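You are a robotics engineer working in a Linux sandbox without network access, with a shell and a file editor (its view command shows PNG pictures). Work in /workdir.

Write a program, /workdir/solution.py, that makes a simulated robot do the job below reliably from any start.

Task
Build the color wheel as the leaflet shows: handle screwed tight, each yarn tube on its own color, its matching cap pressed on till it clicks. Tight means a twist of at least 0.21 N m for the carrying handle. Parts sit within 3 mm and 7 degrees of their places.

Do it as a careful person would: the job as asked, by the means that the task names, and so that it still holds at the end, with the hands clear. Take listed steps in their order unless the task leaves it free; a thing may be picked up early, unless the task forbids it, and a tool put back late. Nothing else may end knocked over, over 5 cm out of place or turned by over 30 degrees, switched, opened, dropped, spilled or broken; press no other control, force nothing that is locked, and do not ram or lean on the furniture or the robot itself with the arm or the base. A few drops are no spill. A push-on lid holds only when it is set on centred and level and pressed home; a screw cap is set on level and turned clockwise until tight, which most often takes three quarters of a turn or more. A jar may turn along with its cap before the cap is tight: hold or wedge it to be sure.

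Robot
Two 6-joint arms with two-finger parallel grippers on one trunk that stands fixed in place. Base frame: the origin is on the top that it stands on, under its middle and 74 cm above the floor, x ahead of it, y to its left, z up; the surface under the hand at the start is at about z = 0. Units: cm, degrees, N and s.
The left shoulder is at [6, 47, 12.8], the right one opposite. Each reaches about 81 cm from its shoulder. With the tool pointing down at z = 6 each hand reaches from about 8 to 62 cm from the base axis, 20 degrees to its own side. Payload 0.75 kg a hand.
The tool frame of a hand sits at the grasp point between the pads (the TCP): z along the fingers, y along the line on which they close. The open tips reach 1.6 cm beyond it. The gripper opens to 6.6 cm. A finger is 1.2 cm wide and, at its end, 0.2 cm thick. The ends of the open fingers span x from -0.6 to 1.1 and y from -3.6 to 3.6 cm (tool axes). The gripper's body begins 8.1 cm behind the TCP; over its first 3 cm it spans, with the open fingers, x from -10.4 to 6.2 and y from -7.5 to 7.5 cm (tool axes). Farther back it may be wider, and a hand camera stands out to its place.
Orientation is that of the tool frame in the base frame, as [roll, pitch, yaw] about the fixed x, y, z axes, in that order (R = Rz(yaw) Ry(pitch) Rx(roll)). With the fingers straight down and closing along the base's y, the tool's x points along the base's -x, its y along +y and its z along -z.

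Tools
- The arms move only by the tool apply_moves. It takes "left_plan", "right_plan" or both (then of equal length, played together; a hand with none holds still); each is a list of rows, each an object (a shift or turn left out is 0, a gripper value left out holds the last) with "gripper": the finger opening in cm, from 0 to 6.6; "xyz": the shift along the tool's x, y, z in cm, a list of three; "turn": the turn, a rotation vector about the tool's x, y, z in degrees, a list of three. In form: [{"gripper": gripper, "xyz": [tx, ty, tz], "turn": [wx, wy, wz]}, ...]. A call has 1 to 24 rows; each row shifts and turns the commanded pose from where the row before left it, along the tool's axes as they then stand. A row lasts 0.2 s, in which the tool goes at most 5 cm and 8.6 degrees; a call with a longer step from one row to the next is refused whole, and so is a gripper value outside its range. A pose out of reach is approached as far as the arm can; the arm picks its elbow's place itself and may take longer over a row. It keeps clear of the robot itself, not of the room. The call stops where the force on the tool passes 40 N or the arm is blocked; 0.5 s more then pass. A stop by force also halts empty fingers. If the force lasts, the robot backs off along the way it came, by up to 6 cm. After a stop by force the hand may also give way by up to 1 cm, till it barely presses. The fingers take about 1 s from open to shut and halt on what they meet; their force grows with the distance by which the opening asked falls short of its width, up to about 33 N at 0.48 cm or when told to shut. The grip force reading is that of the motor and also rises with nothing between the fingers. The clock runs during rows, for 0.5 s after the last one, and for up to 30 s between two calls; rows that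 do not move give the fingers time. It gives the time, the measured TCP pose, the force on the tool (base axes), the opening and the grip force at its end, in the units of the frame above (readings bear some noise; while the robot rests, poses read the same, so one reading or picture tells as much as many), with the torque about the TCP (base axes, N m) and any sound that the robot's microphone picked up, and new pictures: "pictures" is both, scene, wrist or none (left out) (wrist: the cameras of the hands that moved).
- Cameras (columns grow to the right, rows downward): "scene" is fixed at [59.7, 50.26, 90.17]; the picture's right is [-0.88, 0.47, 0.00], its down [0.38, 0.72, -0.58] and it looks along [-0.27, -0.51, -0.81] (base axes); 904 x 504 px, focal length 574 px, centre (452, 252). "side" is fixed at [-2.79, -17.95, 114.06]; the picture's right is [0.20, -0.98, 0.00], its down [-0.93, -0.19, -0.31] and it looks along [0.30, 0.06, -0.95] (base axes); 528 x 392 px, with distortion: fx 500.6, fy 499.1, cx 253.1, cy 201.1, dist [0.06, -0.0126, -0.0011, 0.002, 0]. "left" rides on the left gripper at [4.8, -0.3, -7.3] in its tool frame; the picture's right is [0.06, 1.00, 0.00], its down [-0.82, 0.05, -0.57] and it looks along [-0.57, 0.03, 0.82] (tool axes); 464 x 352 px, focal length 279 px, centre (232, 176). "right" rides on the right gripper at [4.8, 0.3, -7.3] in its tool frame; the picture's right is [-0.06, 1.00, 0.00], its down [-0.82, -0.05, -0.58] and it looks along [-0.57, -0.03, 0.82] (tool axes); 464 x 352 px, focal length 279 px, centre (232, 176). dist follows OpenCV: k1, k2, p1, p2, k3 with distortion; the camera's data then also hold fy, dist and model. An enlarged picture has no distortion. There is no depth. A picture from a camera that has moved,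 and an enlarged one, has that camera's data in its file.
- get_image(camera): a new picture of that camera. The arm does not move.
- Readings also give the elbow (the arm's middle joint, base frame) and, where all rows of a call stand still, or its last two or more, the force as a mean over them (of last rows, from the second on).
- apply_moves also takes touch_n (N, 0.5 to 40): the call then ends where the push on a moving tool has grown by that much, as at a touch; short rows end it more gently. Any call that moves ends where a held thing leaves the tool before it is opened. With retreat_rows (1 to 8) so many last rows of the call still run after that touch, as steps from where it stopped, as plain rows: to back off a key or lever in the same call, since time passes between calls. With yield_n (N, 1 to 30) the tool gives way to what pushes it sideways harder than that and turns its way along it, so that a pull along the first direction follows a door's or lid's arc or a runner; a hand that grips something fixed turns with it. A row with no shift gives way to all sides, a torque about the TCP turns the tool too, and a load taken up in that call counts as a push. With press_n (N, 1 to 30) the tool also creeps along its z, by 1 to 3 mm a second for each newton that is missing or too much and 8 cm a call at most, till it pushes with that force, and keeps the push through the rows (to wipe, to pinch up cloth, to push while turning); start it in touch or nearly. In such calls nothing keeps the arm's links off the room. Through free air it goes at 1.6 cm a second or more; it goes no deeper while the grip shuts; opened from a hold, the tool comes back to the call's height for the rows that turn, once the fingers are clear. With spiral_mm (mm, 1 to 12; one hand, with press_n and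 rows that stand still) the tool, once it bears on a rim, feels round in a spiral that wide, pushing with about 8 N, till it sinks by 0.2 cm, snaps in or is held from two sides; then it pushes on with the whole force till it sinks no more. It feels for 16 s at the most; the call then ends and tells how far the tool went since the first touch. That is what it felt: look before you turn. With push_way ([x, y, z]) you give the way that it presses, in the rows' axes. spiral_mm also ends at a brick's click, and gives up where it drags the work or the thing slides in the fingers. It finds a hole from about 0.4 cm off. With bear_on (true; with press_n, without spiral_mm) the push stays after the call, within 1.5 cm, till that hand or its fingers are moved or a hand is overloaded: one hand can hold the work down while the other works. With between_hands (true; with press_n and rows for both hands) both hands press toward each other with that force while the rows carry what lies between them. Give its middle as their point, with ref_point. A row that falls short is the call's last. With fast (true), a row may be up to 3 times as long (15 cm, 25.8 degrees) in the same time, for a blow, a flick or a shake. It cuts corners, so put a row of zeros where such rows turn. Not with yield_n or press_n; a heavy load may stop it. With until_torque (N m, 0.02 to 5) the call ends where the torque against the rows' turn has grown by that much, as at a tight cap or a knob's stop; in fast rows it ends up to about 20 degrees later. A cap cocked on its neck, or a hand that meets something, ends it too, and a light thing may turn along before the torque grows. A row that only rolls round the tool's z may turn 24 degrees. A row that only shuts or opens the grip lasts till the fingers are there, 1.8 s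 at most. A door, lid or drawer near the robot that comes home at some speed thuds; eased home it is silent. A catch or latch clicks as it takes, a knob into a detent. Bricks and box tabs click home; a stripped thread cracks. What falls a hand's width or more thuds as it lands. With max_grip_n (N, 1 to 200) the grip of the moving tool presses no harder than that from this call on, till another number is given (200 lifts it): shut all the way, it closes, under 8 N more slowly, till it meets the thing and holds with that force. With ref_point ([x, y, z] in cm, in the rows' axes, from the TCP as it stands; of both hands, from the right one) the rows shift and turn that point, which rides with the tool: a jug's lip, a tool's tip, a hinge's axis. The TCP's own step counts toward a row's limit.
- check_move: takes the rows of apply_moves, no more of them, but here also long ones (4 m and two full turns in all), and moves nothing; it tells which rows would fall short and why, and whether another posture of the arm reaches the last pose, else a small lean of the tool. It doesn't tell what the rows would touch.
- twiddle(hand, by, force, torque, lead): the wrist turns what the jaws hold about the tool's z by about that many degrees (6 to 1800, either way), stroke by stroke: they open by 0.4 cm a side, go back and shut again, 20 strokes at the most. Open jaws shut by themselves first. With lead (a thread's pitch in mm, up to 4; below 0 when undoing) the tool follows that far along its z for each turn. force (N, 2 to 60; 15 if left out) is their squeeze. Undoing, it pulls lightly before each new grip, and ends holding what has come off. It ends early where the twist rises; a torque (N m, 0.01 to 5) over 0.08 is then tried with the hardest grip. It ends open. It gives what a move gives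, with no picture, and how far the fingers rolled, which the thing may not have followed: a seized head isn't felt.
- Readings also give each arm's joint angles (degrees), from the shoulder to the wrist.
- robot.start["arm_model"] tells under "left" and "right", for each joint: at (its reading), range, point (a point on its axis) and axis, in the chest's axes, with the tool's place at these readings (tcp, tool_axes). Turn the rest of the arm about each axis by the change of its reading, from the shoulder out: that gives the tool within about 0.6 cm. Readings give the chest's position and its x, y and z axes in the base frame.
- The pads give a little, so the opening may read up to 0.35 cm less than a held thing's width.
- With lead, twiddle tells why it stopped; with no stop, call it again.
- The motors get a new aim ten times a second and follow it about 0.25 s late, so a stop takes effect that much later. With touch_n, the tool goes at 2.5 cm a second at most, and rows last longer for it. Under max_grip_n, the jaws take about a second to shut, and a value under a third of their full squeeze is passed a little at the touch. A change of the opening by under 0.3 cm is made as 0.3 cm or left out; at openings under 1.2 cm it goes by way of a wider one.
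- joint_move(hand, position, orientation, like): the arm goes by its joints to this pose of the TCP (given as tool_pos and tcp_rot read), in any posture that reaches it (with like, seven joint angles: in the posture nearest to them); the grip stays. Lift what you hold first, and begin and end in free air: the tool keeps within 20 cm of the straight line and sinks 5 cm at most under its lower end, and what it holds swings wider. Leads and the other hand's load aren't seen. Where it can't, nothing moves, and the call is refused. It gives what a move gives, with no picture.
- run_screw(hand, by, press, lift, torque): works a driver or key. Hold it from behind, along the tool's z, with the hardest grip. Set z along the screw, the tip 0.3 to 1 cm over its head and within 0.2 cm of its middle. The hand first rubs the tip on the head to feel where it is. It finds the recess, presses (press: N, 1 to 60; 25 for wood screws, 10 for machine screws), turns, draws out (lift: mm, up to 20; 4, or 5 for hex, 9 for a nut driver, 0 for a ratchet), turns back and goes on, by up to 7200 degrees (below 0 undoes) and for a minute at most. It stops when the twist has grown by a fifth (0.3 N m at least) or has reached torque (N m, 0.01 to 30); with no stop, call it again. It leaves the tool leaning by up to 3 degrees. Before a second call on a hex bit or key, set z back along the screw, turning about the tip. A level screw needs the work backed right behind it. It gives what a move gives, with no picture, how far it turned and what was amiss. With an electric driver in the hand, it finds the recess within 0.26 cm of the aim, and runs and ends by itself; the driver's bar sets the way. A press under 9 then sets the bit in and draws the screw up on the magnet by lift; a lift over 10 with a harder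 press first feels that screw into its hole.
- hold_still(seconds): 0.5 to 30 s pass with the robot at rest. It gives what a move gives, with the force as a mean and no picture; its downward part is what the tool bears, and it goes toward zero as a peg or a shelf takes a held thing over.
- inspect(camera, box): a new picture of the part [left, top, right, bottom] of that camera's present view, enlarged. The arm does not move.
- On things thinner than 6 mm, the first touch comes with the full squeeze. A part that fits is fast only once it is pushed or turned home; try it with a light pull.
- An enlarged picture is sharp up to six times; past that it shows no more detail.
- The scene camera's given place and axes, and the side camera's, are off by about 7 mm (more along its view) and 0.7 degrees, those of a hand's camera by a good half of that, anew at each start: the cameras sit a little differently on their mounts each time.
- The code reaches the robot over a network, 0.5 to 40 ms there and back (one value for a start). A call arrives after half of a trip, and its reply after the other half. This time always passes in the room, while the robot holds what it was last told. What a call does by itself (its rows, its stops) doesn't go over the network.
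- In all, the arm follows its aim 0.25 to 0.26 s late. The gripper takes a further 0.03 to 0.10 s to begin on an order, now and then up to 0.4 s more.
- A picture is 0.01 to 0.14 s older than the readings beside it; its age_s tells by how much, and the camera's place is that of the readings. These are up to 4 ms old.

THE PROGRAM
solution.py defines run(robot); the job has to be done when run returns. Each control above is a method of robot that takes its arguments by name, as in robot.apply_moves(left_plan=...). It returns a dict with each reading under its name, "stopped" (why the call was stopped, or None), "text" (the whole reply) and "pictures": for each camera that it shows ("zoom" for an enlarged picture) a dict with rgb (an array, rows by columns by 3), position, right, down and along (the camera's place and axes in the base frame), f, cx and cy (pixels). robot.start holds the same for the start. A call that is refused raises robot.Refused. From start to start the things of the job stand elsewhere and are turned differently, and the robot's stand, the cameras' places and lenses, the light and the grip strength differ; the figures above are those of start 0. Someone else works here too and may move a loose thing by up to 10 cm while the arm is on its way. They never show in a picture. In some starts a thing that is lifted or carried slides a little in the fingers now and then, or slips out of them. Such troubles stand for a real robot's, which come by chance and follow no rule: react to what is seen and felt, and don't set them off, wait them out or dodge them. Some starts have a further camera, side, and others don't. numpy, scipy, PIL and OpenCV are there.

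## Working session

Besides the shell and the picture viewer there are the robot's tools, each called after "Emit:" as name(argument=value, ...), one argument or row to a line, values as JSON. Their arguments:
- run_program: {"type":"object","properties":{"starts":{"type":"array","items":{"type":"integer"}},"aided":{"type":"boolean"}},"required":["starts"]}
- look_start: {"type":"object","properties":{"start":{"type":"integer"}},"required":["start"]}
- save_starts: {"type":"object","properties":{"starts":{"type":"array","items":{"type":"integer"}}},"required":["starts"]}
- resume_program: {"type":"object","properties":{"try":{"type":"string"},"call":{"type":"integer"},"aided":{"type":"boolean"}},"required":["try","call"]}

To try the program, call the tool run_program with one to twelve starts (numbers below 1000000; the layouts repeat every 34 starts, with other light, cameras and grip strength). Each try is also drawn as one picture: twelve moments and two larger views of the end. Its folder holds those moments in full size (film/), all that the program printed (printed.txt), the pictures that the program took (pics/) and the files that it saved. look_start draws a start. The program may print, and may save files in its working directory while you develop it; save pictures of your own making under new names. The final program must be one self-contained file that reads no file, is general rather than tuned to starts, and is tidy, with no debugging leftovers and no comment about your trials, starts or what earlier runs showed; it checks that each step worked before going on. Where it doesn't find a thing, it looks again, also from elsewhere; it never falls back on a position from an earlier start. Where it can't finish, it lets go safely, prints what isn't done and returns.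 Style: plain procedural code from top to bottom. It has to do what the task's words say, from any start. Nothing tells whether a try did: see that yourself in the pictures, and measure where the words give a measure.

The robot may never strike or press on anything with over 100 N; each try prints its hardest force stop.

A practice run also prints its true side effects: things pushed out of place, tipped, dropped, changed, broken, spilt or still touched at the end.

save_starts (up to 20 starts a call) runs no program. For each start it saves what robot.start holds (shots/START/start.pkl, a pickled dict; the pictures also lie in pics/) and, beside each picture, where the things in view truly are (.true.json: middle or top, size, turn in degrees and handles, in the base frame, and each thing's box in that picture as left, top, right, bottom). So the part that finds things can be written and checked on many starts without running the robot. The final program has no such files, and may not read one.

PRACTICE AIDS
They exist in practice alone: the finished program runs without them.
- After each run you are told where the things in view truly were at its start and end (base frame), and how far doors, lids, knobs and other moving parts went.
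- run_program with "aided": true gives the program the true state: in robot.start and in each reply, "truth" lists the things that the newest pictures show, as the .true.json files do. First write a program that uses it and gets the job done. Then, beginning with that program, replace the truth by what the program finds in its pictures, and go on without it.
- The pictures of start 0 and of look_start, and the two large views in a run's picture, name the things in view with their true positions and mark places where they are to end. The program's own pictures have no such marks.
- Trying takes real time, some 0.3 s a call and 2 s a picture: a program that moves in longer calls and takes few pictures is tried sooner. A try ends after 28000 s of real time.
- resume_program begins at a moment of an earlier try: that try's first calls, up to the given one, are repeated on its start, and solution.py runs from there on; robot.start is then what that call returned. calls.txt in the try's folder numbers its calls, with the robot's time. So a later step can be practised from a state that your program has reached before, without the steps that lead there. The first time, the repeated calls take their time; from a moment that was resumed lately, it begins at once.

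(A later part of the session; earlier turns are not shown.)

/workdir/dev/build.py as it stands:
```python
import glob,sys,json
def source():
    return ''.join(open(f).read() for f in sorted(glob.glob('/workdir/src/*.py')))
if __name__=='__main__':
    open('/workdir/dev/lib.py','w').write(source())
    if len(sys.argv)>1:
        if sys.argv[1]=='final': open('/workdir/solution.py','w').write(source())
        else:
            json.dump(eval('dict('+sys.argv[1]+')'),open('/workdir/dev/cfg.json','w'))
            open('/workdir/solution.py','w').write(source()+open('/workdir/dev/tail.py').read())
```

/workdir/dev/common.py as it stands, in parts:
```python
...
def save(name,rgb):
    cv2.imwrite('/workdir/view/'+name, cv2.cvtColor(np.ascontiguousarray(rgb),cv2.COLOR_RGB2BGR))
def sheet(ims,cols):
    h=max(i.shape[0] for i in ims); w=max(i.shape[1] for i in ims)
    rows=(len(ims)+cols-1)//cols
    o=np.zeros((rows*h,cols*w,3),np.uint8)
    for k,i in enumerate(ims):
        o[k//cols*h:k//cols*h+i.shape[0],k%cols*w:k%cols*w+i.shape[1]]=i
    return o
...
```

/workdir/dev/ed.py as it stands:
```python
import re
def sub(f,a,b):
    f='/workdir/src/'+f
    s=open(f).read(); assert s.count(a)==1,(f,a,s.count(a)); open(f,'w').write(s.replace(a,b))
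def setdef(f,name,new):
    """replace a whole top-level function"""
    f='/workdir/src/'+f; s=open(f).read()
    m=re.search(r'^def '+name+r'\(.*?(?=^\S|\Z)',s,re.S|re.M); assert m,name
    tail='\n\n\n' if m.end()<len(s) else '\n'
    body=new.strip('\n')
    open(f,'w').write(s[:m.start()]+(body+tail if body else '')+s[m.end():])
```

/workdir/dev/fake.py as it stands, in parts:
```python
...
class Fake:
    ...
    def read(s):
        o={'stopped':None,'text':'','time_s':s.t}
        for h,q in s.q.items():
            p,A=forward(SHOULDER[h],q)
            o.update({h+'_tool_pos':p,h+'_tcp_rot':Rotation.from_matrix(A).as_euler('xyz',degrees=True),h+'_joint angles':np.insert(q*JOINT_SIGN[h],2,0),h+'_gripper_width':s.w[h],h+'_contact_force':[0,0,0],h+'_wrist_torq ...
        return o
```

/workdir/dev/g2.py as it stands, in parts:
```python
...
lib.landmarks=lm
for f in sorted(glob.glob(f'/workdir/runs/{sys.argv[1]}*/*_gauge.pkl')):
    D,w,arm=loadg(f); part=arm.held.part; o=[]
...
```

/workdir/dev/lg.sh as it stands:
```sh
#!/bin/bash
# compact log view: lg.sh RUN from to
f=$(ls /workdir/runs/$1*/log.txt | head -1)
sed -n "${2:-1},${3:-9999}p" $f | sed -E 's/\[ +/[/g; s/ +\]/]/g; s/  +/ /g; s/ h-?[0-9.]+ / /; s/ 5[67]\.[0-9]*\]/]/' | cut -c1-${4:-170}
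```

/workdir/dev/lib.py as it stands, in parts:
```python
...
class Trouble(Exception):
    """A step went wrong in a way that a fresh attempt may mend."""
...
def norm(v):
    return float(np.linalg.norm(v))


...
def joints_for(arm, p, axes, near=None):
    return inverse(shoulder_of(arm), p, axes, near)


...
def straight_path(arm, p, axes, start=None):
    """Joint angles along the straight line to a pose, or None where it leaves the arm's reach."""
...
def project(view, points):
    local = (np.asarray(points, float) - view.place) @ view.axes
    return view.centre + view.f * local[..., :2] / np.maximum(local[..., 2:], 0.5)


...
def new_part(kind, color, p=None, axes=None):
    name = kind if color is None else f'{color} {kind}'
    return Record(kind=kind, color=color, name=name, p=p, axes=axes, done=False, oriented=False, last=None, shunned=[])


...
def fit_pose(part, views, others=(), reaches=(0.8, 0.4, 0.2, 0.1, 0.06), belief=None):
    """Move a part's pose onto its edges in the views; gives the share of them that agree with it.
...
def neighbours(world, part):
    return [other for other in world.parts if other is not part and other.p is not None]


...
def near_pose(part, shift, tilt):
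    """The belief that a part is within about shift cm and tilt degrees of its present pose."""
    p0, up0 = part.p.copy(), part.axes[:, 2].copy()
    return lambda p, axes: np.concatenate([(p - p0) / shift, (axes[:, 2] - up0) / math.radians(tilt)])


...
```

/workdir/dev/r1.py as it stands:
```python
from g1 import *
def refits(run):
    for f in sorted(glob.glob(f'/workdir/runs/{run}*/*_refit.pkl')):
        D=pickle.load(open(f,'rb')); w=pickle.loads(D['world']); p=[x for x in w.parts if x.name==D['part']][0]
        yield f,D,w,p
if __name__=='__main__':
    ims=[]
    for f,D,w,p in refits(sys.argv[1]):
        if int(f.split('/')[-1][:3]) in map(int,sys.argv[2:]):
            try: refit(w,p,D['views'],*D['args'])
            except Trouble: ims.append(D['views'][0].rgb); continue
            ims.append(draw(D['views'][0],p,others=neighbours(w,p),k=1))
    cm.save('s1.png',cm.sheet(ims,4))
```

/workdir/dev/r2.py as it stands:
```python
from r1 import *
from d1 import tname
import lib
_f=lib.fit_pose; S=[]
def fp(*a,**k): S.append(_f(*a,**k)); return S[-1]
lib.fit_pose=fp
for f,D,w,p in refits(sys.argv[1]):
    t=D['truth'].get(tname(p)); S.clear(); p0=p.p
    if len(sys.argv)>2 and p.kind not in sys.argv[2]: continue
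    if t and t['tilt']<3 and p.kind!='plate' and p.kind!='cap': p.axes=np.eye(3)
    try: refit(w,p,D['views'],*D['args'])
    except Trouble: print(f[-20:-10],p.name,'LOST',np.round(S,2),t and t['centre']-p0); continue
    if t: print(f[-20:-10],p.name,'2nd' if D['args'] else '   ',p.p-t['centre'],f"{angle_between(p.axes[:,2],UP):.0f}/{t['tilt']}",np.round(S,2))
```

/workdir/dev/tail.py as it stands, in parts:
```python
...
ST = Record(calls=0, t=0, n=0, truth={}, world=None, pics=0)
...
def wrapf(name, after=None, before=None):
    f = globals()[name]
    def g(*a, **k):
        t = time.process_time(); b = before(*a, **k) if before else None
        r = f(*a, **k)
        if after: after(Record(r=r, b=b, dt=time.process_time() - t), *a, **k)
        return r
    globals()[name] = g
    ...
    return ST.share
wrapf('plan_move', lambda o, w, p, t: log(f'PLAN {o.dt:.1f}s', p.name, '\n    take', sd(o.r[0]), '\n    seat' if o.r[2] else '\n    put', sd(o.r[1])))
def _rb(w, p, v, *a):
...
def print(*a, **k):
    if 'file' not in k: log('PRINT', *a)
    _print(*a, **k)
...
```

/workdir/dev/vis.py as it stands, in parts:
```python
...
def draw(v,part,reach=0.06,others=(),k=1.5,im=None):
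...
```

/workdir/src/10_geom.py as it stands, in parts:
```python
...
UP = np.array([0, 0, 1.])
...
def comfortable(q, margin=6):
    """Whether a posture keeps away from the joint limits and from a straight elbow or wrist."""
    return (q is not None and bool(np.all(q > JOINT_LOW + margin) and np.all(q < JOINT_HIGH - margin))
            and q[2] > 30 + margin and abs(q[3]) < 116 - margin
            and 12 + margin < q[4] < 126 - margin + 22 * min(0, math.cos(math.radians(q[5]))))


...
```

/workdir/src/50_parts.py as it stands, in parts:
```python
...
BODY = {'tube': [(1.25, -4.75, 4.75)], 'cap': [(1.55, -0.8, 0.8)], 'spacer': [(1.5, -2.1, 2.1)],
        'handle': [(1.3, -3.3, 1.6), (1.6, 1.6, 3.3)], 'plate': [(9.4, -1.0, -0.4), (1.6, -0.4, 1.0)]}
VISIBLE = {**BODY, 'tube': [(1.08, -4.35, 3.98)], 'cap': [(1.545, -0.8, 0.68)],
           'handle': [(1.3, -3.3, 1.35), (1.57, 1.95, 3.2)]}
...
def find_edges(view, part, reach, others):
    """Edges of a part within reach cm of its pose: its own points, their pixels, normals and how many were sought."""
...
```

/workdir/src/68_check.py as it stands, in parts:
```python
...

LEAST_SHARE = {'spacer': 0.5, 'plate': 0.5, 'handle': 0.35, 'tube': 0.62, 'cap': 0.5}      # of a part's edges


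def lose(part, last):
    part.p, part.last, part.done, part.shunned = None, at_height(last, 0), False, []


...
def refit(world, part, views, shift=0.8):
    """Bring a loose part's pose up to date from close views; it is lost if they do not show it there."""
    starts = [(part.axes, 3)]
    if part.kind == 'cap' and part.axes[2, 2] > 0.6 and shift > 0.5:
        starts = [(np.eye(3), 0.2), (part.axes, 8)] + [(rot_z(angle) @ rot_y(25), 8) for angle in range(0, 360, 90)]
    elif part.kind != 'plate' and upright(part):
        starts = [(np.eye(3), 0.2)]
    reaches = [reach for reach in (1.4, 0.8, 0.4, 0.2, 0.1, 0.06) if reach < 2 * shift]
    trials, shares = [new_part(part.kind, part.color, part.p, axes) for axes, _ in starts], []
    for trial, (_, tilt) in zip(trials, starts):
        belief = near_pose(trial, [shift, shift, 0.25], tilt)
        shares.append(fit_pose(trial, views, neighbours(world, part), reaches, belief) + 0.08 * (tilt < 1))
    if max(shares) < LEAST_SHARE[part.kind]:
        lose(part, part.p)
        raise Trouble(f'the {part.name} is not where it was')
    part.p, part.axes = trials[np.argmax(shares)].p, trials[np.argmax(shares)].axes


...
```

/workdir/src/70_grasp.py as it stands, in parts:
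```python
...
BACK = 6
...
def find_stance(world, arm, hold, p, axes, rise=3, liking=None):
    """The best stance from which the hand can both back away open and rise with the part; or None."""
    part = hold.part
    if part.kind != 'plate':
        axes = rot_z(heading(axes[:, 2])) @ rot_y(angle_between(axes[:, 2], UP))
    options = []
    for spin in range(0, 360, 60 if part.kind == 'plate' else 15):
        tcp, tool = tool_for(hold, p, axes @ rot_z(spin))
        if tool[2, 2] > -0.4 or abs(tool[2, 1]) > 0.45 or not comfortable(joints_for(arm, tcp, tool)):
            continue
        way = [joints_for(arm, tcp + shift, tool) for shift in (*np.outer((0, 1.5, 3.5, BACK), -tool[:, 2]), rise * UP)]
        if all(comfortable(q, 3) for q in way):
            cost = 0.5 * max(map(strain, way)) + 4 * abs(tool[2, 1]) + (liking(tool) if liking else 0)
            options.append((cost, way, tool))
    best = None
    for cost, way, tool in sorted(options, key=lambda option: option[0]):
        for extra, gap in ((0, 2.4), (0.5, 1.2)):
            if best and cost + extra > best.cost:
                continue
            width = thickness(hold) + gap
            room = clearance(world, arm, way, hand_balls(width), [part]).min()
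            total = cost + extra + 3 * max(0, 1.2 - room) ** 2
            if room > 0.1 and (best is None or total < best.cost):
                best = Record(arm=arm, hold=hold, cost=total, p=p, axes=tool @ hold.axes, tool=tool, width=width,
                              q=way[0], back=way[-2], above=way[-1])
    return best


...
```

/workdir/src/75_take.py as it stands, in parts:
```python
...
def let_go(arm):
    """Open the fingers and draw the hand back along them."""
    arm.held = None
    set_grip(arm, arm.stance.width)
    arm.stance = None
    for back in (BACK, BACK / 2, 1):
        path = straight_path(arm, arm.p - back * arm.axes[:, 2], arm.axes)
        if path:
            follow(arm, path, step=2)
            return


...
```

```bash
cd /workdir/dev; cat > e1.py <<'EOF'
from ed import *
sub('10_geom.py',"q[2] > 30 + margin and","q[2] > 21 + 2.5 * margin and")
sub('70_grasp.py',"""        way = [joints_for(arm, tcp + shift, tool) for shift in (*np.outer((0, 1.5, 3.5, BACK), -tool[:, 2]), rise * UP)]
        if all(comfortable(q, 3) for q in way):
""","""        way = [joints_for(arm, tcp + shift, tool) for shift in (*np.outer((0, 1.5, 3.5, BACK), -tool[:, 2]), rise * UP)]
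        if not comfortable(way[3], 3):
            del way[3]
        if all(comfortable(q, 3) for q in way):
""")
sub('75_take.py',"""    for back in (BACK, BACK / 2, 1):
        path = straight_path(arm, arm.p - back * arm.axes[:, 2], arm.axes)
        if path:
""","""    for back in np.arange(BACK, 0, -1):
        path = straight_path(arm, arm.p - back * arm.axes[:, 2], arm.axes)
        if path and comfortable(path[-1], 1):
""")
EOF
python e1.py; python build.py "dump=1"; ls ../runs/025*/*.pkl | tail -12 | head -3; cat > t2.py <<'EOF'
from r1 import *
for f,D,w,p in refits('025'):
    print(f)
    import lib
    t=new_part(p.kind,p.color,p.p,np.eye(3))
    print(p.p,fit_pose(t,D['views'],neighbours(w,p),(1.4, 0.8, 0.4, 0.2, 0.1, 0.06),near_pose(t,[.8,.8,.25],.2)),t.p)
    cm.save('s1.png',draw(D['views'][0],t,others=neighbours(w,p),k=2))
    break
EOF
python t2.py
```

```text
../runs/025_start4/006_refit.pkl
../runs/025_start4/007_refit.pkl
../runs/025_start4/008_gauge.pkl
/workdir/runs/025_start4/001_refit.pkl
[ 33.26 -22.33   3.09] 0.41304347826086957 [ 33.42 -22.36   2.96]
```

View /workdir/view/s1.png

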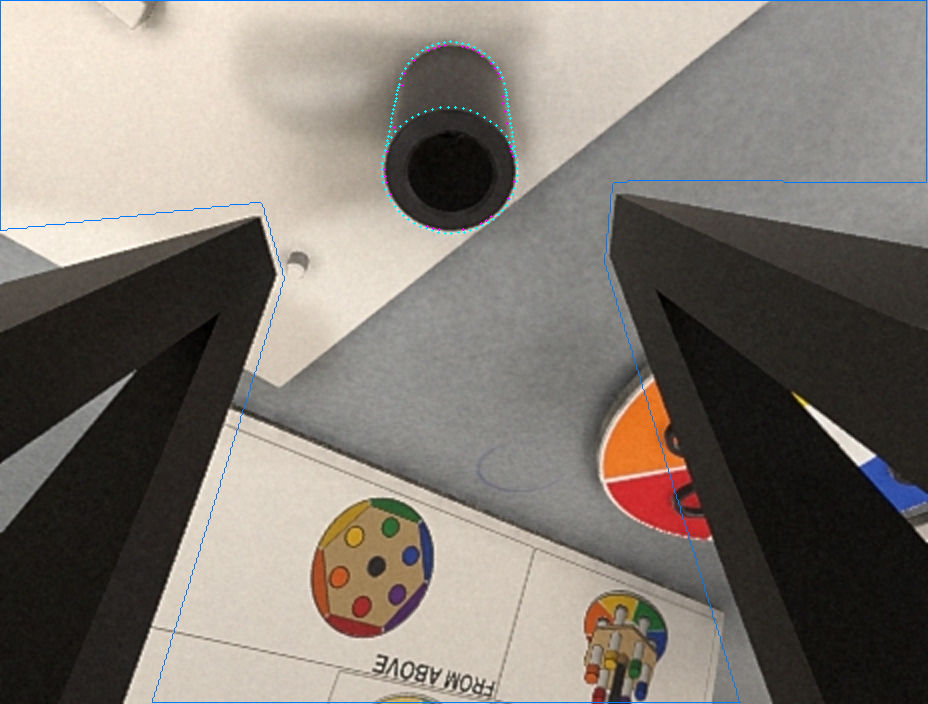

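```bash
cd /workdir/dev; cat > e1.py <<'EOF'
from ed import *
sub('50_parts.py',"VISIBLE = {**BODY, 'tube':","VISIBLE = {**BODY, 'spacer': [(1.47, -2.07, 2.07)], 'tube':")
open('/workdir/src/50_parts.py','a').write('''

def presence(part, views, others):
    """The share of a part's outline along which its color does end, roughly where its pose says."""
    hits, sought = 0, 0
    for view in views:
        local, found, _, count = find_edges(view, part, 0.3, others)
        misses = np.linalg.norm(project(view, part.p + local @ part.axes.T) - found, axis=1)
        hits, sought = hits + (misses < 1 + 0.13 * view.f / norm(view.place - part.p)).sum(), sought + count
    return hits / (sought + 3)
''')
sub('68_check.py',"""    if max(shares) < LEAST_SHARE[part.kind]:
        lose(part, part.p)
        raise Trouble(f'the {part.name} is not where it was')
    part.p, part.axes = trials[np.argmax(shares)].p, trials[np.argmax(shares)].axes
""","""    best = trials[np.argmax(shares)]
    if presence(best, views, neighbours(world, part)) < 0.55 or norm(best.p - part.p) > 3 * shift:
        lose(part, part.p)
        raise Trouble(f'the {part.name} is not where it was')
    part.p, part.axes = best.p, best.axes
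""")
sub('68_check.py',"LEAST_SHARE = {'spacer': 0.5, 'plate': 0.5, 'handle': 0.35, 'tube': 0.62, 'cap': 0.5}      # of a part's edges\n\n\n","")
EOF
python e1.py; python build.py "dump=1"
python - <<'EOF'
s=open('/workdir/dev/r2.py').read()
s=s.replace("lib.fit_pose=fp","lib.fit_pose=fp\n_p=lib.presence\ndef pp(*a): S.append(_p(*a)); return S[-1]\nlib.presence=pp")
open('/workdir/dev/r2.py','w').write(s)
s=open('/workdir/dev/tail.py').read()
s=s.replace("wrapf('plan_move'","_pres = presence\ndef presence(*a):\n    ST.share = _pres(*a); return ST.share\nwrapf('plan_move'")
open('/workdir/dev/tail.py','w').write(s)
EOF
python build.py "dump=1"; python r2.py 024 | cut -c8- ; python r2.py 025 | cut -c8-
```

```text
001 spacer     [-0.1   0.11  0.06] 0/0 [0.86 0.89]
002 spacer 2nd [-0.04  0.16 -0.12] 0/0 [0.89 0.93]
005 plate     [ 0.17  0.11 -0.05] 4/5 [0.91 0.97]
006 plate 2nd [ 0.23  0.09 -0.14] 4/5 [0.86 0.93]
009 handle     [ 0.04  0.14 -0.05] 87/87 [0.57 0.67]
010 handle     [-0.03  0.17  0.23] 89/87 [0.45 0.71]
011 handle     [-0.02  0.2  -0.14] 86/87 [0.57 0.67]
012 handle     [ 0.08  0.31 -0.24] 89/87 [0.61 0.73]
013 handle 2nd [ 0.1   0.36 -0.26] 88/87 [0.66 0.71]
014 handle     [ 0.06  0.17 -0.39] 93/95 [0.67 0.74]
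015 handle 2nd [ 0.27  0.13 -0.39] 88/95 [0.61 0.72]
016 handle     [0.15 0.06 0.04] 95/95 [0.56 0.68]
017 handle     [0.14 0.16 0.01] 96/95 [0.52 0.68]
018 handle     [0.27 0.17 0.18] 92/95 [0.59 0.76]
019 handle 2nd [ 0.17  0.15 -0.12] 95/95 [0.52 0.67]
020 handle     [ 0.18  0.1  -0.01] 0/0 [0.76 0.82]
021 handle 2nd [ 0.28  0.03 -0.32] 0/0 [0.83 0.85]
024 red tube     [-0.15  0.54  0.27] 90/90 [0.92 0.93]
025 red tube     [-0.27  0.17  0.15] 89/90 [0.92 0.97]
026 red tube 2nd [-0.24  0.26  0.06] 89/90 [0.81 0.92]
027 red tube     [0.08 0.2  0.09] 0/0 [1.   0.93]
028 red tube 2nd [ 0.09  0.17 -0.04] 0/0 [1.   0.93]
031 orange tube     [-0.32  0.02  0.14] 0/0 [1.   0.94]
032 orange tube 2nd [-0.44  0.05 -0.21] 0/0 [1.   0.93]
035 yellow tube     [-0.2   0.04  0.34] 0/0 [1.   0.93]
036 yellow tube 2nd [-0.16  0.08  0.08] 0/0 [0.9  0.93]
037 yellow tube     [-0.33  0.02  0.11] 0/0 [1.   0.94]
038 yellow tube 2nd [-0.32 -0.05 -0.1 ] 0/0 [1.   0.94]
041 purple tube     [-0.18  0.08 -0.03] 0/0 [0.9  0.91]
042 purple tube 2nd [ 0.07 -0.5  -0.84] 0/0 [0.9  0.94]
046 blue tube     [-0.2   0.18  0.02] 0/0 [1.   0.93]
047 blue tube LOST [0.4  0.44] [-0.18  0.79 -0.06]
048 blue tube LOST [0.52 0.42] [ 2.23 -0.18 -2.78]
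049 blue tube     [-0.25  0.07  0.17] 81/83 [0.9  0.88]
050 blue tube     [-0.17  0.07 -0.01] 83/83 [0.93 0.94]
051 blue tube     [-0.4   0.06 -0.06] 81/83 [0.99 0.96]
052 blue tube 2nd [-0.42  0.09 -0.08] 80/83 [0.98 0.95]
053 blue tube     [-0.16  0.14  0.04] 92/90 [0.93 0.94]
054 blue tube 2nd [-0.2   0.21 -0.09] 93/90 [0.94 0.92]
055 blue tube     [0.02 0.19 0.13] 0/0 [1.   0.93]
056 blue tube 2nd [ 0.13  0.25 -0.2 ] 0/0 [0.9  0.93]
059 green tube     [-0.16  0.02  0.12] 0/0 [1.   0.93]
060 green tube LOST [0.3  0.35] [-0.37  0.14 -0.11]
061 green tube LOST [0. 0.] [-14.04  -0.48  -3.43]
062 green tube     [-0.14  0.18  0.06] 92/90 [0.81 0.82]
063 green tube     [-0.24  0.16  0.41] 91/90 [0.78 0.77]
001 spacer     [ 0.12 -0.15  0.05] 0/0 [0.7  0.93]
002 spacer     [ 0.2  -0.09 -0.1 ] 0/0 [0.8  0.89]
003 spacer 2nd [ 0.21 -0.04 -0.18] 0/0 [0.77 0.93]
006 plate     [ 0.08 -0.08 -0.18] 4/5 [0.91 0.95]
007 plate 2nd [ 0.11 -0.03 -0.19] 5/5 [0.82 0.89]
011 handle     [ 0.06 -0.23 -0.19] 88/87 [0.5  0.67]
012 handle     [-0.   -0.17 -0.26] 87/87 [0.7  0.67]
```

Emit:
run_program(
  starts=[4,8],
  aided=true,
)

```text
start 4: the program ran to its end; ended at 452 s after 330 calls; force stops 0; side effects: none; picture: runs/026_start4/film.png
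truly, at the start (base frame, cm): color wheel base middle [34.2, 1.8, 4.3], turned -91.0 degrees; long spacer middle [33.3, -22.2, 2.9], turned -34.0 degrees; tube guide plate middle [23.0, -35.8, 2.1], turned 9.0 degrees; red yarn tube middle [27.7, 27.2, 5.6], turned -82.0 degrees; orange yarn tube middle [27.3, 32.1, 5.6], turned -105.0 degrees; yellow yarn tube middle [23.3, 20.3, 5.6], turned 142.0 degrees; green yarn tube middle [29.2, 38.9, 5.6], turned -119.0 degrees; blue yarn tube middle [35.9, 29.6, 5.6], turned -88.0 degrees; purple yarn tube middle [45.3, 34.8, 5.6], turned 18.0 degrees; carrying handle middle [44.2, -36.3, 2.3], turned -150.0 degrees; red tube cap middle [29.8, 20.1, 1.6], turned -150.0 degrees; orange tube cap middle [39.8, 42.7, 1.6], turned 149.0 degrees; yellow tube cap middle [37.6, 15.9, 1.6], turned -15.0 degrees; green tube cap middle [45.6, 18.6, 1.6], turned 110.0 degrees; blue tube cap middle [18.9, 35.0, 1.6], turned -55.0 degrees; purple tube cap middle [46.1, 42.3, 1.4], turned 132.0 degrees
truly, at the end (base frame, cm): color wheel base middle [34.2, 1.8, 4.3], turned -91.0 degrees; long spacer middle [34.2, 1.8, 3.1], turned -48.0 degrees; tube guide plate middle [34.2, 1.8, 6.2], turned 29.0 degrees; red yarn tube middle [27.7, 27.2, 5.6], turned -82.0 degrees; orange yarn tube middle [27.3, 32.1, 5.6], turned -105.0 degrees; yellow yarn tube middle [23.3, 20.3, 5.6], turned 142.0 degrees; green yarn tube middle [29.2, 38.9, 5.6], turned -119.0 degrees; blue yarn tube middle [35.9, 29.6, 5.6], turned -88.0 degrees; purple yarn tube middle [45.3, 34.8, 5.6], turned 18.0 degrees; carrying handle middle [34.2, 1.8, 10.5], turned 58.0 degrees; red tube cap middle [29.8, 20.1, 1.6], turned -150.0 degrees; orange tube cap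 middle [39.8, 42.7, 1.6], turned 149.0 degrees; yellow tube cap middle [37.6, 15.9, 1.6], turned -15.0 degrees; green tube cap middle [45.6, 18.6, 1.6], turned 110.0 degrees; blue tube cap middle [18.9, 35.0, 1.6], turned -55.0 degrees; purple tube cap middle [46.1, 42.3, 1.4], turned 132.0 degrees
handle: the handle is not held well: the opening is 3.0 cm
handle: the handle is not where it was
handle: the handle is not where it was
handle: the handle is not where it was
handle: the handle is not where it was
handle: the handle is not where it was
handle: the handle is not where it was
~~~~~^^^^^^^^^
  File "solution.py", line 1999, in install
    raise Trouble(f'gave up on the {part.name}')
<run_path>.Trouble: gave up on the handle

start 8: the program ran to its end; ended at 1117 s after 936 calls; force stops 0; side effects: none; picture: runs/026_start8/film.png
truly, at the start (base frame, cm): color wheel base middle [34.4, 7.4, 4.3], turned -19.0 degrees; long spacer middle [46.4, -12.3, 2.9], turned -73.0 degrees; tube guide plate middle [19.7, -23.0, 1.8], turned 158.0 degrees; red yarn tube middle [36.1, 28.2, 5.6], turned 2.0 degrees; orange yarn tube middle [36.8, 32.5, 5.6], turned -90.0 degrees; yellow yarn tube middle [23.7, 27.9, 5.6], turned -59.0 degrees; green yarn tube middle [29.0, 38.0, 5.6], turned -38.0 degrees; blue yarn tube middle [45.7, 52.0, 5.6], turned 137.0 degrees; purple yarn tube middle [24.2, 53.0, 5.6], turned 94.0 degrees; carrying handle middle [45.1, -27.3, 2.3], turned -124.0 degrees; red tube cap middle [18.7, 26.2, 1.2], turned -89.0 degrees; orange tube cap middle [36.3, 52.5, 1.6], turned 56.0 degrees; yellow tube cap middle [27.6, 32.7, 1.6], turned 175.0 degrees; green tube cap middle [27.9, 43.5, 1.6], turned 90.0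 degrees; blue tube cap middle [23.3, 47.5, 1.6], turned -90.0 degrees; purple tube cap middle [29.6, 27.0, 1.6], turned 113.0 degrees
truly, at the end (base frame, cm): color wheel base middle [34.4, 7.4, 4.3], turned -19.0 degrees; long spacer middle [34.3, 7.5, 3.1], turned -73.0 degrees; tube guide plate middle [34.4, 7.4, 6.2], turned 161.0 degrees; red yarn tube middle [36.4, 13.3, 5.8], turned 33.0 degrees; orange yarn tube middle [40.4, 8.6, 5.8], turned -73.0 degrees; yellow yarn tube middle [38.4, 2.7, 5.8], turned -45.0 degrees; green yarn tube middle [32.4, 1.6, 5.8], turned -98.0 degrees; blue yarn tube middle [28.3, 6.3, 5.8], turned 122.0 degrees; purple yarn tube middle [30.3, 12.1, 5.8], turned 51.0 degrees; carrying handle middle [34.4, 7.4, 10.5], turned 96.0 degrees; red tube cap middle [36.4, 13.3, 10.0], turned -179.0 degrees; orange tube cap middle [40.4, 8.6, 10.0], turned 97.0 degrees; yellow tube cap middle [38.4, 2.7, 10.0], turned -132.0 degrees; green tube cap middle [32.4, 1.5, 10.0], turned 9.0 degrees; blue tube cap middle [28.3, 6.3, 10.0], turned 179.0 degrees; purple tube cap middle [30.3, 12.1, 10.0], turned 101.0 degrees
handle: the handle is not where it was
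purple tube: the purple tube is not where it was
red cap: the red cap does not sit in the hand as it should
purple cap: the purple cap does not sit in the hand as it should
purple cap: the purple cap does not sit in the hand as it should
```

```bash
cd /workdir/dev; bash lg.sh 026_start4 36 110 | cut -c1-150
```

```text
[134 144s] PLAN 0.1s plate 
 take right c0.2 lean10 p[22.91 -35.9 2.39] w5.6 q[43. -25. 155. -15. 38. 44.] 
 seat right c0.2 lean10 p[34.55 1.61 6.2] w5.6 q[62. 39. 60. -6. 72. 34.]
[136 147s] refit plate [23.09 -35.86 1.94] up[-4.23 0.72] T[23.0, -35.8, 2.1] t5 sh0.94 d[0.18 0.04 -0.45]
[138 149s] refit plate [23.14 -35.87 1.92] up[-4.41 0.78] T[23.0, -35.8, 2.1] t5 sh0.90 d[0.05 -0.01 -0.02]
[141 151s] grip right 0 -> 2.83
[149 165s] gauge 0.4s plate [34.66 1.62 11.32] up[0.26 0.61] T[34.3, 1.7, 11.3] t0 sh0.75 n2 miss[0.11 -0.] d[-0.1 0.05 -0.07]
[154 171s] gauge 0.3s plate [34.36 1.53 10.43] up[0.09 -0.28] T[34.0, 1.7, 10.5] t1 sh0.82 n2 miss[-0.19 -0.08] d[-0.11 -0.05 0.]
[156 173s] lined up [-0.03 -0.04 2.18] calls 2
[163 178s] lowered [-0.07 0.01 0.1] F [2.1 0.6 1.9] plate [34.47 1.63 6.2]
[164 179s] grip right 5.6 -> 5.64
[168 183s] MEASURED plate [34.53 1.63 6.17] up[0.15 0.24] T[34.2, 1.8, 6.2] t0 sh0.84 off[-0.02 0.02 -0.03]
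[170 186s] refit handle [44.51 -36.86 2.06] up[50.33 27.32 1.89] T[44.4, -36.5, 2.3] t87 sh0.69 d[0.28 -0.53 -0.24]
[170 186s] evidence 2.03
[170 186s] PLAN 0.3s handle 
 take right c0.3 lean60 p[44.51 -36.86 2.06] w5.6 q[18. 40. 72. -5. 96. -10.] 
 put right c0.4 lean60 p[10. 10. 3.3] w5.6 q[68. 44. 73. 66. 70. -112.]
[172 188s] refit handle [44.47 -36.87 2.07] up[50.23 27.39 3.08] T[44.4, -36.5, 2.3] t87 sh0.72 d[-0.04 -0.02 0.01]
[174 190s] refit handle [44.48 -36.86 2.03] up[50.17 27.37 4.17] T[44.4, -36.5, 2.3] t87 sh0.65 d[0.01 0.02 -0.04]
[177 192s] grip right 0 -> 3.05
[180 198s] inhand handle [9.76 10.03 5.95] up[0.1 0.47] T[9.4, 9.9, 5.6] t3 sh0.43 d[0. 0. 0.] 0.0
[183 201s] lowered [0.19 -0.09 1.23] F [-1.9 -6.3 3.2] handle [10.17 9.91 3.73]
[184 202s] grip right 5.6 -> 5.64
[185 204s] PLAN 0.0s handle 
 take left c0.0 lean-0 p[10.17 9.91 3.73] w5.6 q[-83. 10. 109. -0. 61. 33.] 
 seat left c0.4 lean-0 p[34.55 1.61 11.] w5.6 q[-58. 39. 46. 0. 94. -28.]
[188 210s] refit handle [10.2 9.57 3.39] up[0.06 -0.02] T[9.9, 9.7, 3.3] t0 sh0.82 d[0.03 -0.34 -0.34]
[190 211s] refit handle [10.16 9.44 3.07] up[0.07 -0.05] T[9.9, 9.7, 3.3] t0 sh0.83 d[-0.04 -0.13 -0.32]
[193 214s] grip left 0 -> 3.05
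[201 224s] gauge 0.6s handle [34.33 1.69 13.77] up[-0.11 -0.82] T[33.9, 1.8, 13.8] t1 sh0.63 n2 miss[-0.21 0.13] d[-0.16 0.2 0.25]
[207 230s] gauge 0.5s handle [34.48 1.57 12.82] up[0.02 -0.29] T[34.1, 1.7, 12.9] t1 sh0.68 n2 miss[-0.07 -0.03] d[0.01 0.03 0.]
[217 240s] lined up [0.04 -0.09 -2.31] calls 10
[220 242s] lowered [-0.06 0. 0.7] F [8.2 -11. 5.4] handle [34.51 1.59 11.59]
[227 248s] gauge 0.5s handle [34.54 1.5 12.93] up[0.23 0.41] T[34.1, 1.6, 13.0] t1 sh0.66 n2 miss[-0.02 -0.14] d[0.01 0.02 -0.06]
[233 254s] lined up [-0.03 0.04 -2.25] calls 6
[236 256s] lowered [0.02 0. 0.3] F [5.6 -10.1 1.7] handle [34.58 1.62 11.2]
[238 265s] twist (np.float64(183.59922515178346), False) [-0.34 0.01 0.13] [-3.9 5.6 -2.4] [34.49 1.69 13.87]
[239 266s] grip left 4.8 -> 4.85
[241 272s] grip left 0 -> 3.05
[243 283s] twist (np.float64(311.9239989393499), False) [-0.26 0.01 0.08] [-8.8 13.4 -0.3] [34.43 1.73 14.31]
[244 285s] grip left 4.8 -> 4.85
[246 291s] grip left 0 -> 3.05
[248 302s] twist (np.float64(319.46275163632447), False) [0.15 0.19 0.11] [7.9 -12.4 3.8] [34.49 1.71 14.26]
[249 304s] grip left 4.8 -> 4.85
[251 310s] grip left 0 -> 3.0
[253 322s] twist (np.float64(320.02421380721574), False) [-0.29 0.14 0.14] [-7.7 12.9 -3.7] [34.44 1.75 13.16]
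[254 323s] grip left 4.8 -> 4.8
[256 329s] grip left 0 -> 3.07
[258 340s] twist (np.float64(319.5073154443214), False) [0.26 -0.06 0.17] [7.1 -12.8 4.4] [34.66 1.57 14.75]
[259 341s] grip left 4.8 -> 4.85
[261 347s] grip left 0 -> 2.98
[261 347s] PRINT handle: the handle is not held well: the opening is 3.0 cm
[263 350s] grip left 5.6 -> 5.57
[274 368s] detect 0.1s 
 handle [35.9 2.85 4.59] up[0. 0.] T[34.2, 1.8, 10.5] t0
[274 368s] PLAN 0.0s handle 
 take left c1.5 lean-0 p[35.9 2.85 4.59] w5.6 q[-56. 39. 59. 0. 82. 64.] 
 seat left c0.4 lean-0 p[34.55 1.61 11.] w5.6 q[-58. 39. 46. 0. 94. -28.]
[276 374s] PRINT handle: the handle is not where it was
[286 392s] detect 0.1s 
 handle [34.65 3.2 5.57] up[0. 0.] T[34.2, 1.8, 10.5] t0
[286 392s] PLAN 0.0s handle 
 take left c0.0 lean-0 p[34.65 3.2 5.57] w5.6 q[-57. 36. 62. 0. 81. 33.] 
 seat left c0.4 lean-0 p[34.55 1.61 11.] w5.6 q[-58. 39. 46. 0. 94. -28.]
[288 397s] PRINT handle: the handle is not where it was
[298 413s] detect 0.1s 
 handle [15.14 -42.11 2.21] up[38.96 -41.9 -3.19] T[34.2, 1.8, 10.5] t0
[300 415s] PRINT handle: the handle is not where it was
[308 425s] detect 0.1s 
 handle [31.87 -51.51 1.34] up[42.79 31.26 21.79] T[34.2, 1.8, 10.5] t0
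[310 427s] PRINT handle: the handle is not where it was
[318 436s] detect 0.1s 
 handle [13.49 -52.17 1.15] up[-40.17 -38.2 -14.49] T[34.2, 1.8, 10.5] t0
[320 439s] PRINT handle: the handle is not where it was
[328 449s] detect 0.1s 
```

```bash
cd /workdir/dev; grep -n "PLAN.*red cap" ../runs/026_start8/log.txt | head -1;  n=$(grep -n "PLAN.*red cap" ../runs/026_start8/log.txt | head -1 | cut -d: -f1); bash lg.sh 026_start8 $n 999 | grep -v "grip \|lined" | cut -c1-150
```

```text
213:[620 737s] PLAN 0.3s red cap 
[620 737s] PLAN 0.3s red cap 
 take left c0.1 lean10 p[19.19 26.15 1.3] w5.5 q[-62. -6. 140. 8. 46. 86.] 
 seat left c0.8 lean10 p[36.82 13.13 10.] w5.5 q[-46. 15. 93. -3. 62. 15.]
[623 742s] refit red cap [19.26 26.11 1.6] up[17.8 5.13 54.22] T[18.7, 26.2, 1.2] t17 sh0.96 d[0.07 -0.04 0.3]
[623 742s] PLAN 0.3s red cap 
 take left c0.0 lean10 p[19.26 26.11 1.6] w5.5 q[-50. -4. 137. -11. 51. -59.] 
 seat left c0.8 lean10 p[36.82 13.13 10.] w5.5 q[-46. 15. 93. -3. 62. 15.]
[625 746s] refit red cap [18.97 26.06 1.53] up[11.74 -0.44] T[18.7, 26.2, 1.2] t17 sh0.70 d[-0.29 -0.05 -0.07]
[627 748s] refit red cap [19.22 26.09 1.51] up[10.87 -0.11] T[18.7, 26.2, 1.2] t17 sh0.84 d[0.25 0.03 -0.02]
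[638 763s] anchor left None
[638 763s] PRINT red cap: the red cap does not sit in the hand as it should
[640 765s] PLAN 3.0s red cap 
 take held 
 put left c1.5 lean10 p[20. -4. 0.8] w5.5 q[-74. 34. 81. -0. 55. 0.]
[642 771s] inhand red cap [19.91 -4.65 3.17] up[-0.06 0.08] T[19.4, -4.0, 3.4] t28 sh0.51 d[-0.4 0.04 0.73] 0.0
[647 775s] lowered [-0.03 -0.11 1.13] F [-0.7 3.2 5.5] red cap [19.97 -4.13 1.14]
[649 778s] PLAN 0.3s red cap 
 take left c0.1 lean-0 p[19.97 -4.13 1.14] w5.5 q[-75. 41. 67. -0. 71. 13.] 
 seat left c0.8 lean-0 p[36.82 13.13 10.] w5.5 q[-47. 22. 83. 0. 76. 28.]
[651 780s] refit red cap [19.76 -4.34 0.96] up[-0. 0.09] T[19.5, -4.2, 0.8] t0 sh0.96 d[-0.21 -0.21 -0.18]
[653 782s] refit red cap [19.8 -4.47 0.65] up[0.01 0.06] T[19.5, -4.2, 0.8] t0 sh0.96 d[0.04 -0.13 -0.32]
[665 800s] gauge 1.0s red cap [36.61 13.17 13.04] up[0.86 -1.66] T[36.3, 13.3, 13.1] t1 sh0.82 n2 miss[-0.22 0.06] d[-0.21 0.04 -0.02]
[671 807s] gauge 0.8s red cap [36.66 13.2 12.03] up[0.35 -0.27] T[36.4, 13.3, 12.1] t1 sh0.73 n2 miss[-0.17 0.07] d[-0.05 0.13 -0.11]
[677 812s] lowered [0.09 -0.03 0.19] F [0.1 -2.2 7.4] red cap [36.91 13.1 10.09]
[680 814s] heard: snap
[680 814s] pressed True [-0.3 -0.3 15.] [36.91 13. 9.94]
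[685 821s] MEASURED red cap [36.79 13.13 9.95] up[-0.17 -1.17] T[36.4, 13.3, 10.0] t0 sh0.81 off[-0.04 -0.01 -0.05]
[685 821s] PLAN 0.1s orange cap 
 take left c0.2 lean-0 p[36.91 52.41 1.9] w5.5 q[13. 5. 124. -5. 51. -74.] 
 seat left c0.1 lean-0 p[40.86 8.42 10.] w5.5 q[-48. 35. 61. 0. 84. -18.]
[687 825s] refit orange cap [36.83 52.39 1.84] up[6.55 -9.13] T[36.3, 52.5, 1.6] t0 sh0.96 d[-0.08 -0.02 -0.07]
[687 825s] PLAN 0.1s orange cap 
 take left c0.9 lean-0 p[36.83 52.39 1.84] w5.5 q[4. 8. 121. 11. 57. 67.] 
 seat left c0.1 lean-0 p[40.86 8.42 10.] w5.5 q[-48. 35. 61. 0. 84. -18.]
[689 829s] refit orange cap [36.94 52.31 1.59] up[0. 0.03] T[36.3, 52.5, 1.6] t0 sh0.96 d[0.11 -0.07 -0.25]
[691 831s] refit orange cap [36.97 52.2 1.3] up[-0.01 0.03] T[36.3, 52.5, 1.6] t0 sh0.96 d[0.04 -0.12 -0.29]
[700 846s] anchor right None
[703 849s] anchor left None
[703 849s] gauge 0.5s orange cap [40.84 8.83 12.97] up[0.9 -0.83] T[40.5, 8.9, 13.1] t1 sh0.94 n1 miss[-0.02 0.42] d[-0.08 0.34 -0.14]
[709 855s] anchor left None
[709 855s] gauge 0.5s orange cap [40.89 8.22 12.15] up[0.63 -0.45] T[40.5, 8.4, 12.2] t1 sh0.77 n2 miss[0.02 -0.2] d[0.01 -0.19 0.01]
[715 860s] lowered [0.06 -0.06 0.11] F [4.1 -4.2 6.5] orange cap [40.91 8.36 10.01]
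[718 862s] heard: snap
[718 862s] pressed True [3.6 -3.4 13.1] [41.04 8.18 9.85]
[723 869s] MEASURED orange cap [40.82 8.41 9.97] up[0.29 -1.87] T[40.4, 8.6, 10.0] t0 sh0.80 off[-0.03 -0.01 -0.03]
[723 869s] PLAN 0.2s yellow cap 
 take left c1.6 lean-0 p[28.14 32.55 1.4] w5.5 q[-36. -2. 135. 6. 48. 73.] 
 seat left c1.0 lean-0 p[38.79 2.58 10.] w5.5 q[-53. 44. 45. 0. 92. 7.]
[725 873s] refit yellow cap [28.13 32.47 1.35] up[0.01 0.02] T[27.6, 32.7, 1.6] t0 sh0.93 d[-0.02 -0.08 -0.04]
[727 874s] refit yellow cap [28.07 32.42 1.3] up[0. 0.] T[27.6, 32.7, 1.6] t0 sh0.90 d[-0.06 -0.05 -0.05]
[739 892s] anchor left None
[739 892s] gauge 0.4s yellow cap [39.02 2.96 13.39] up[0.75 -0.63] T[38.6, 3.1, 13.4] t0 sh0.69 n2 miss[0.22 0.39] d[0.06 0.27 0.22]
[745 898s] anchor left None
[745 898s] gauge 0.3s yellow cap [38.75 2.62 12.25] up[-0.04 -1.15] T[38.4, 2.8, 12.3] t1 sh0.81 n2 miss[-0.04 0.06] d[-0.04 -0. 0.03]
[750 902s] lowered [0.07 -0.09 0.22] F [2.3 -1.2 3.9] yellow cap [38.87 2.49 10.11]
[753 904s] heard: snap
[753 904s] pressed True [2.7 -1.3 11.8] [38.88 2.42 9.91]
[758 910s] MEASURED yellow cap [38.8 2.54 9.96] up[0.03 -1.67] T[38.4, 2.7, 10.0] t0 sh0.77 off[0.01 -0.04 -0.04]
[758 910s] PLAN 0.1s purple cap 
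 take left c2.3 lean-0 p[30.1 26.53 1.1] w5.5 q[-41. 7. 123. 2. 52. -55.] 
 seat left c0.0 lean-0 p[30.73 12. 10.] w5.5 q[-55. 16. 91. 0. 73. -25.]
[760 914s] refit purple cap [30.17 26.9 1.35] up[0. -0.01] T[29.6, 27.0, 1.6] t0 sh0.71 d[0.07 0.36 0.24]
[762 916s] refit purple cap [30.21 26.88 1.24] up[0.01 -0.02] T[29.6, 27.0, 1.6] t0 sh0.88 d[0.04 -0.02 -0.1]
[770 925s] anchor right None
[773 928s] PRINT purple cap: the purple cap does not sit in the hand as it should
[775 930s] PLAN 2.8s purple cap 
 take held 
 put left c0.6 lean-0 p[20. -4. 0.8] w5.5 q[-75. 41. 67. 0. 72. 0.]
[778 938s] inhand purple cap [20.01 -4.04 3.63] up[0.11 -0.11] T[19.6, -3.6, 3.9] t0 sh0.92 d[-0.07 0.02 0.] 0.2
[786 944s] lowered [0.07 -0.17 0.59] F [2.1 -5.8 10.1] purple cap [20.07 -4.18 0.59]
[788 947s] PLAN 0.1s purple cap 
 take left c1.5 lean-0 p[20.07 -4.18 0.59] w5.5 q[-74. 41. 67. -0. 71. 2.] 
 seat left c0.0 lean-0 p[30.73 12. 10.] w5.5 q[-55. 16. 91. 0. 73. -25.]
[790 949s] refit purple cap [20.1 -3.97 0.59] up[-0.02 0.04] T[19.7, -3.7, 0.8] t0 sh0.95 d[0.03 0.21 -0.]
[792 951s] refit purple cap [20.1 -3.99 0.61] up[0. 0.08] T[19.7, -3.7, 0.8] t0 sh0.95 d[-0. -0.02 0.02]
[803 964s] gauge 0.4s purple cap [30.56 12.25 13.26] up[-1.12 0.71] T[30.3, 12.4, 13.3] t0 sh0.67 n2 miss[-0.15 0.25] d[-0.18 0.21 0.12]
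[809 969s] PRINT purple cap: the purple cap does not sit in the hand as it should
[811 972s] PLAN 2.9s purple cap 
 take held 
 put left c1.6 lean-2 p[16. 0. 0.8] w5.5 q[-78. 33. 82. 0. 66. -4.]
[814 980s] inhand purple cap [15.87 -0.27 3.57] up[0.33 -1.02] T[15.5, 0.1, 3.8] t1 sh0.85 d[-0.37 -0.02 0.24] 1.4
[822 986s] lowered [0.06 -0.02 0.57] F [1.6 -1.9 11.2] purple cap [16.06 -0.03 0.57]
[824 989s] PLAN 0.1s purple cap 
 take left c1.6 lean-0 p[16.06 -0.03 0.57] w5.5 q[-78. 32. 85. -0. 63. 19.] 
 seat left c0.0 lean-0 p[30.73 12. 10.] w5.5 q[-55. 16. 91. 0. 73. -25.]
[826 991s] refit purple cap [15.97 0.15 0.45] up[-0.06 -0.01] T[15.7, 0.4, 0.8] t0 sh0.95 d[-0.08 0.18 -0.12]
[828 993s] refit purple cap [16. 0.12 0.58] up[0.01 0.01] T[15.7, 0.4, 0.8] t0 sh0.93 d[0.03 -0.03 0.13]
[839 1007s] gauge 0.4s purple cap [30.54 12.2 13.24] up[-1.49 0.89] T[30.3, 12.3, 13.3] t0 sh0.77 n2 miss[-0.16 0.19] d[-0.16 0.22 0.13]
[845 1012s] gauge 0.3s purple cap [30.79 12.1 12.06] up[-0.44 -0.32] T[30.5, 12.2, 12.1] t2 sh0.91 n2 miss[0.07 0.11] d[0.04 0.06 -0.08]
[851 1016s] lowered [0.09 -0.09 0.13] F [0. -1.8 6.2] purple cap [30.82 11.91 10.03]
[853 1018s] heard: snap
[853 1018s] pressed True [1. -1.7 11.] [30.86 11.89 9.84]
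[858 1023s] MEASURED purple cap [30.64 12.02 9.93] up[-1.75 -0.32] T[30.3, 12.1, 10.0] t0 sh0.88 off[-0.08 0.02 -0.07]
[858 1023s] PLAN 0.2s blue cap 
 take left c0.8 lean-0 p[23.87 47.47 1.6] w5.5 q[6. -18. 151. -4. 48. -68.] 
 seat left c0.4 lean-0 p[28.67 6.15 10.] w5.5 q[-61. 23. 80. 0. 77. -46.]
[860 1026s] refit blue cap [23.89 47.53 1.35] up[0.02 0.03] T[23.3, 47.6, 1.6] t0 sh0.81 d[0.02 0.06 -0.25]
[862 1028s] refit blue cap [23.92 47.59 1.25] up[0. 0.] T[23.3, 47.6, 1.6] t0 sh0.84 d[0.03 0.06 -0.11]
[874 1046s] gauge 0.4s blue cap [28.57 6.48 13.02] up[-1.32 -0.65] T[28.2, 6.5, 13.1] t0 sh0.92 n2 miss[-0.08 0.34] d[-0.15 0.33 -0.]
[880 1050s] gauge 0.3s blue cap [28.69 6.24 12.04] up[0.27 0.01] T[28.3, 6.3, 12.2] t1 sh0.77 n2 miss[0.02 0.09] d[-0.01 0.05 -0.07]
[886 1055s] lowered [-0.01 -0.06 0.12] F [0.3 -2.3 3.7] blue cap [28.66 6.09 10.02]
[890 1058s] heard: snap
[890 1058s] pressed True [0.8 0.8 16.1] [28.8 6.09 9.86]
[895 1062s] MEASURED blue cap [28.63 6.24 9.91] up[-0.92 -1.29] T[28.3, 6.3, 10.0] t0 sh0.85 off[-0.03 0.09 -0.09]
[895 1062s] PLAN 0.5s green cap 
 take left c1.1 lean-0 p[28.45 43.39 1.54] w5.5 q[-7. -4. 137. -2. 55. -10.] 
 seat left c1.3 lean-0 p[32.7 1.44 10.] w5.5 q[-59. 37. 57. 0. 86. 16.]
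[897 1066s] refit green cap [28.54 43.45 1.34] up[-0.04 -0.01] T[27.9, 43.6, 1.6] t0 sh0.96 d[0.09 0.06 -0.2]
[899 1068s] refit green cap [28.62 43.43 1.21] up[0.02 0.01] T[27.9, 43.6, 1.6] t0 sh0.88 d[0.08 -0.02 -0.13]
[911 1088s] anchor left None
[911 1088s] gauge 1.0s green cap [32.86 1.79 12.95] up[0.7 -1.73] T[32.5, 1.9, 13.0] t0 sh0.91 n2 miss[0.15 0.38] d[-0.03 0.33 0.07]
[917 1094s] anchor left None
[917 1094s] gauge 0.8s green cap [32.68 1.5 12.18] up[0.17 -0.45] T[32.4, 1.6, 12.2] t1 sh0.87 n2 miss[-0.02 0.07] d[-0.04 0. -0.09]
[927 1103s] lowered [0.11 0. 0.17] F [2. -3.4 5.] green cap [32.81 1.44 10.07]
[929 1105s] heard: snap
[929 1105s] pressed True [2.6 -5.4 11.] [32.77 1.27 9.86]
[934 1112s] MEASURED green cap [32.72 1.4 9.92] up[-0.15 -1.] T[32.4, 1.5, 10.0] t0 sh0.82 off[0.02 -0.04 -0.08]
[936 1117s] END cpu 85.414963873
```

```bash
cd /workdir/runs/026_start8; grep -n "" calls.txt | sed -n '768,775p;803,811p' | cut -c1-150; ls pics | grep png | tail -52 | tr '\n' ' '
```

```text
768:768 923.5 s apply_moves
769:769 925.1 s apply_moves
770:770 925.2 s inspect
771:771 927.8 s apply_moves
772:772 927.8 s inspect
773:773 927.9 s get_image
774:774 929.3 s apply_moves
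775:775 930.0 s apply_moves
803:803 964.5 s get_image
804:804 965.8 s apply_moves
805:805 966.9 s apply_moves
806:806 966.9 s inspect
807:807 969.4 s apply_moves
808:808 969.4 s inspect
809:809 969.5 s get_image
810:810 970.9 s apply_moves
811:811 971.9 s apply_moves
792_zoom.png 793_left.png 797_zoom.png 799_zoom.png 800_left.png 811_zoom.png 813_zoom.png 815_left.png 817_left.png 825_zoom.png 827_zoom.png 828_left.png 833_left.png 846_left.png 848_left.png 856_zoom.png 858_zoom.png 859_left.png 862_zoom.png 864_zoom.png 865_left.png 870_left.png 882_left.png 885_left.png 893_zoom.png 895_zoom.png 896_left.png 899_zoom.png 901_zoom.png 902_left.png 913_zoom.png 915_zoom.png 917_left.png 919_left.png 928_zoom.png 931_zoom.png 932_left.png 935_zoom.png 937_zoom.png 938_left.png 951_zoom.png 953_zoom.png 955_left.png 957_left.png 966_zoom.png 968_zoom.png 969_left.png 972_zoom.png 974_zoom.png 975_left.png 991_zoom.png 993_zoom.png 
```

```bash
cd /workdir/dev; cat > sh2.py <<'EOF'
import sys,glob,cv2,numpy as np, common as cm
run=glob.glob(f'/workdir/runs/{sys.argv[1]}*')[0]
ims=[]
for n in sys.argv[2:]:
    for f in sorted(glob.glob(f'{run}/pics/{int(n):03d}_*.png')):
        im=cv2.imread(f)[:,:,::-1]; im=cv2.resize(im,(464,352) if im.shape[1]<800 or 'zoom' in f else (464,259),interpolation=cv2.INTER_AREA).copy()
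        cv2.putText(im,n,(5,20),0,0.6,(255,0,255),2); ims.append(im)
cm.save('s1.png',cm.sheet(ims,3))
EOF
python sh2.py 026_start8 825 827 828 862 864 865
```

```text
(no output)
```

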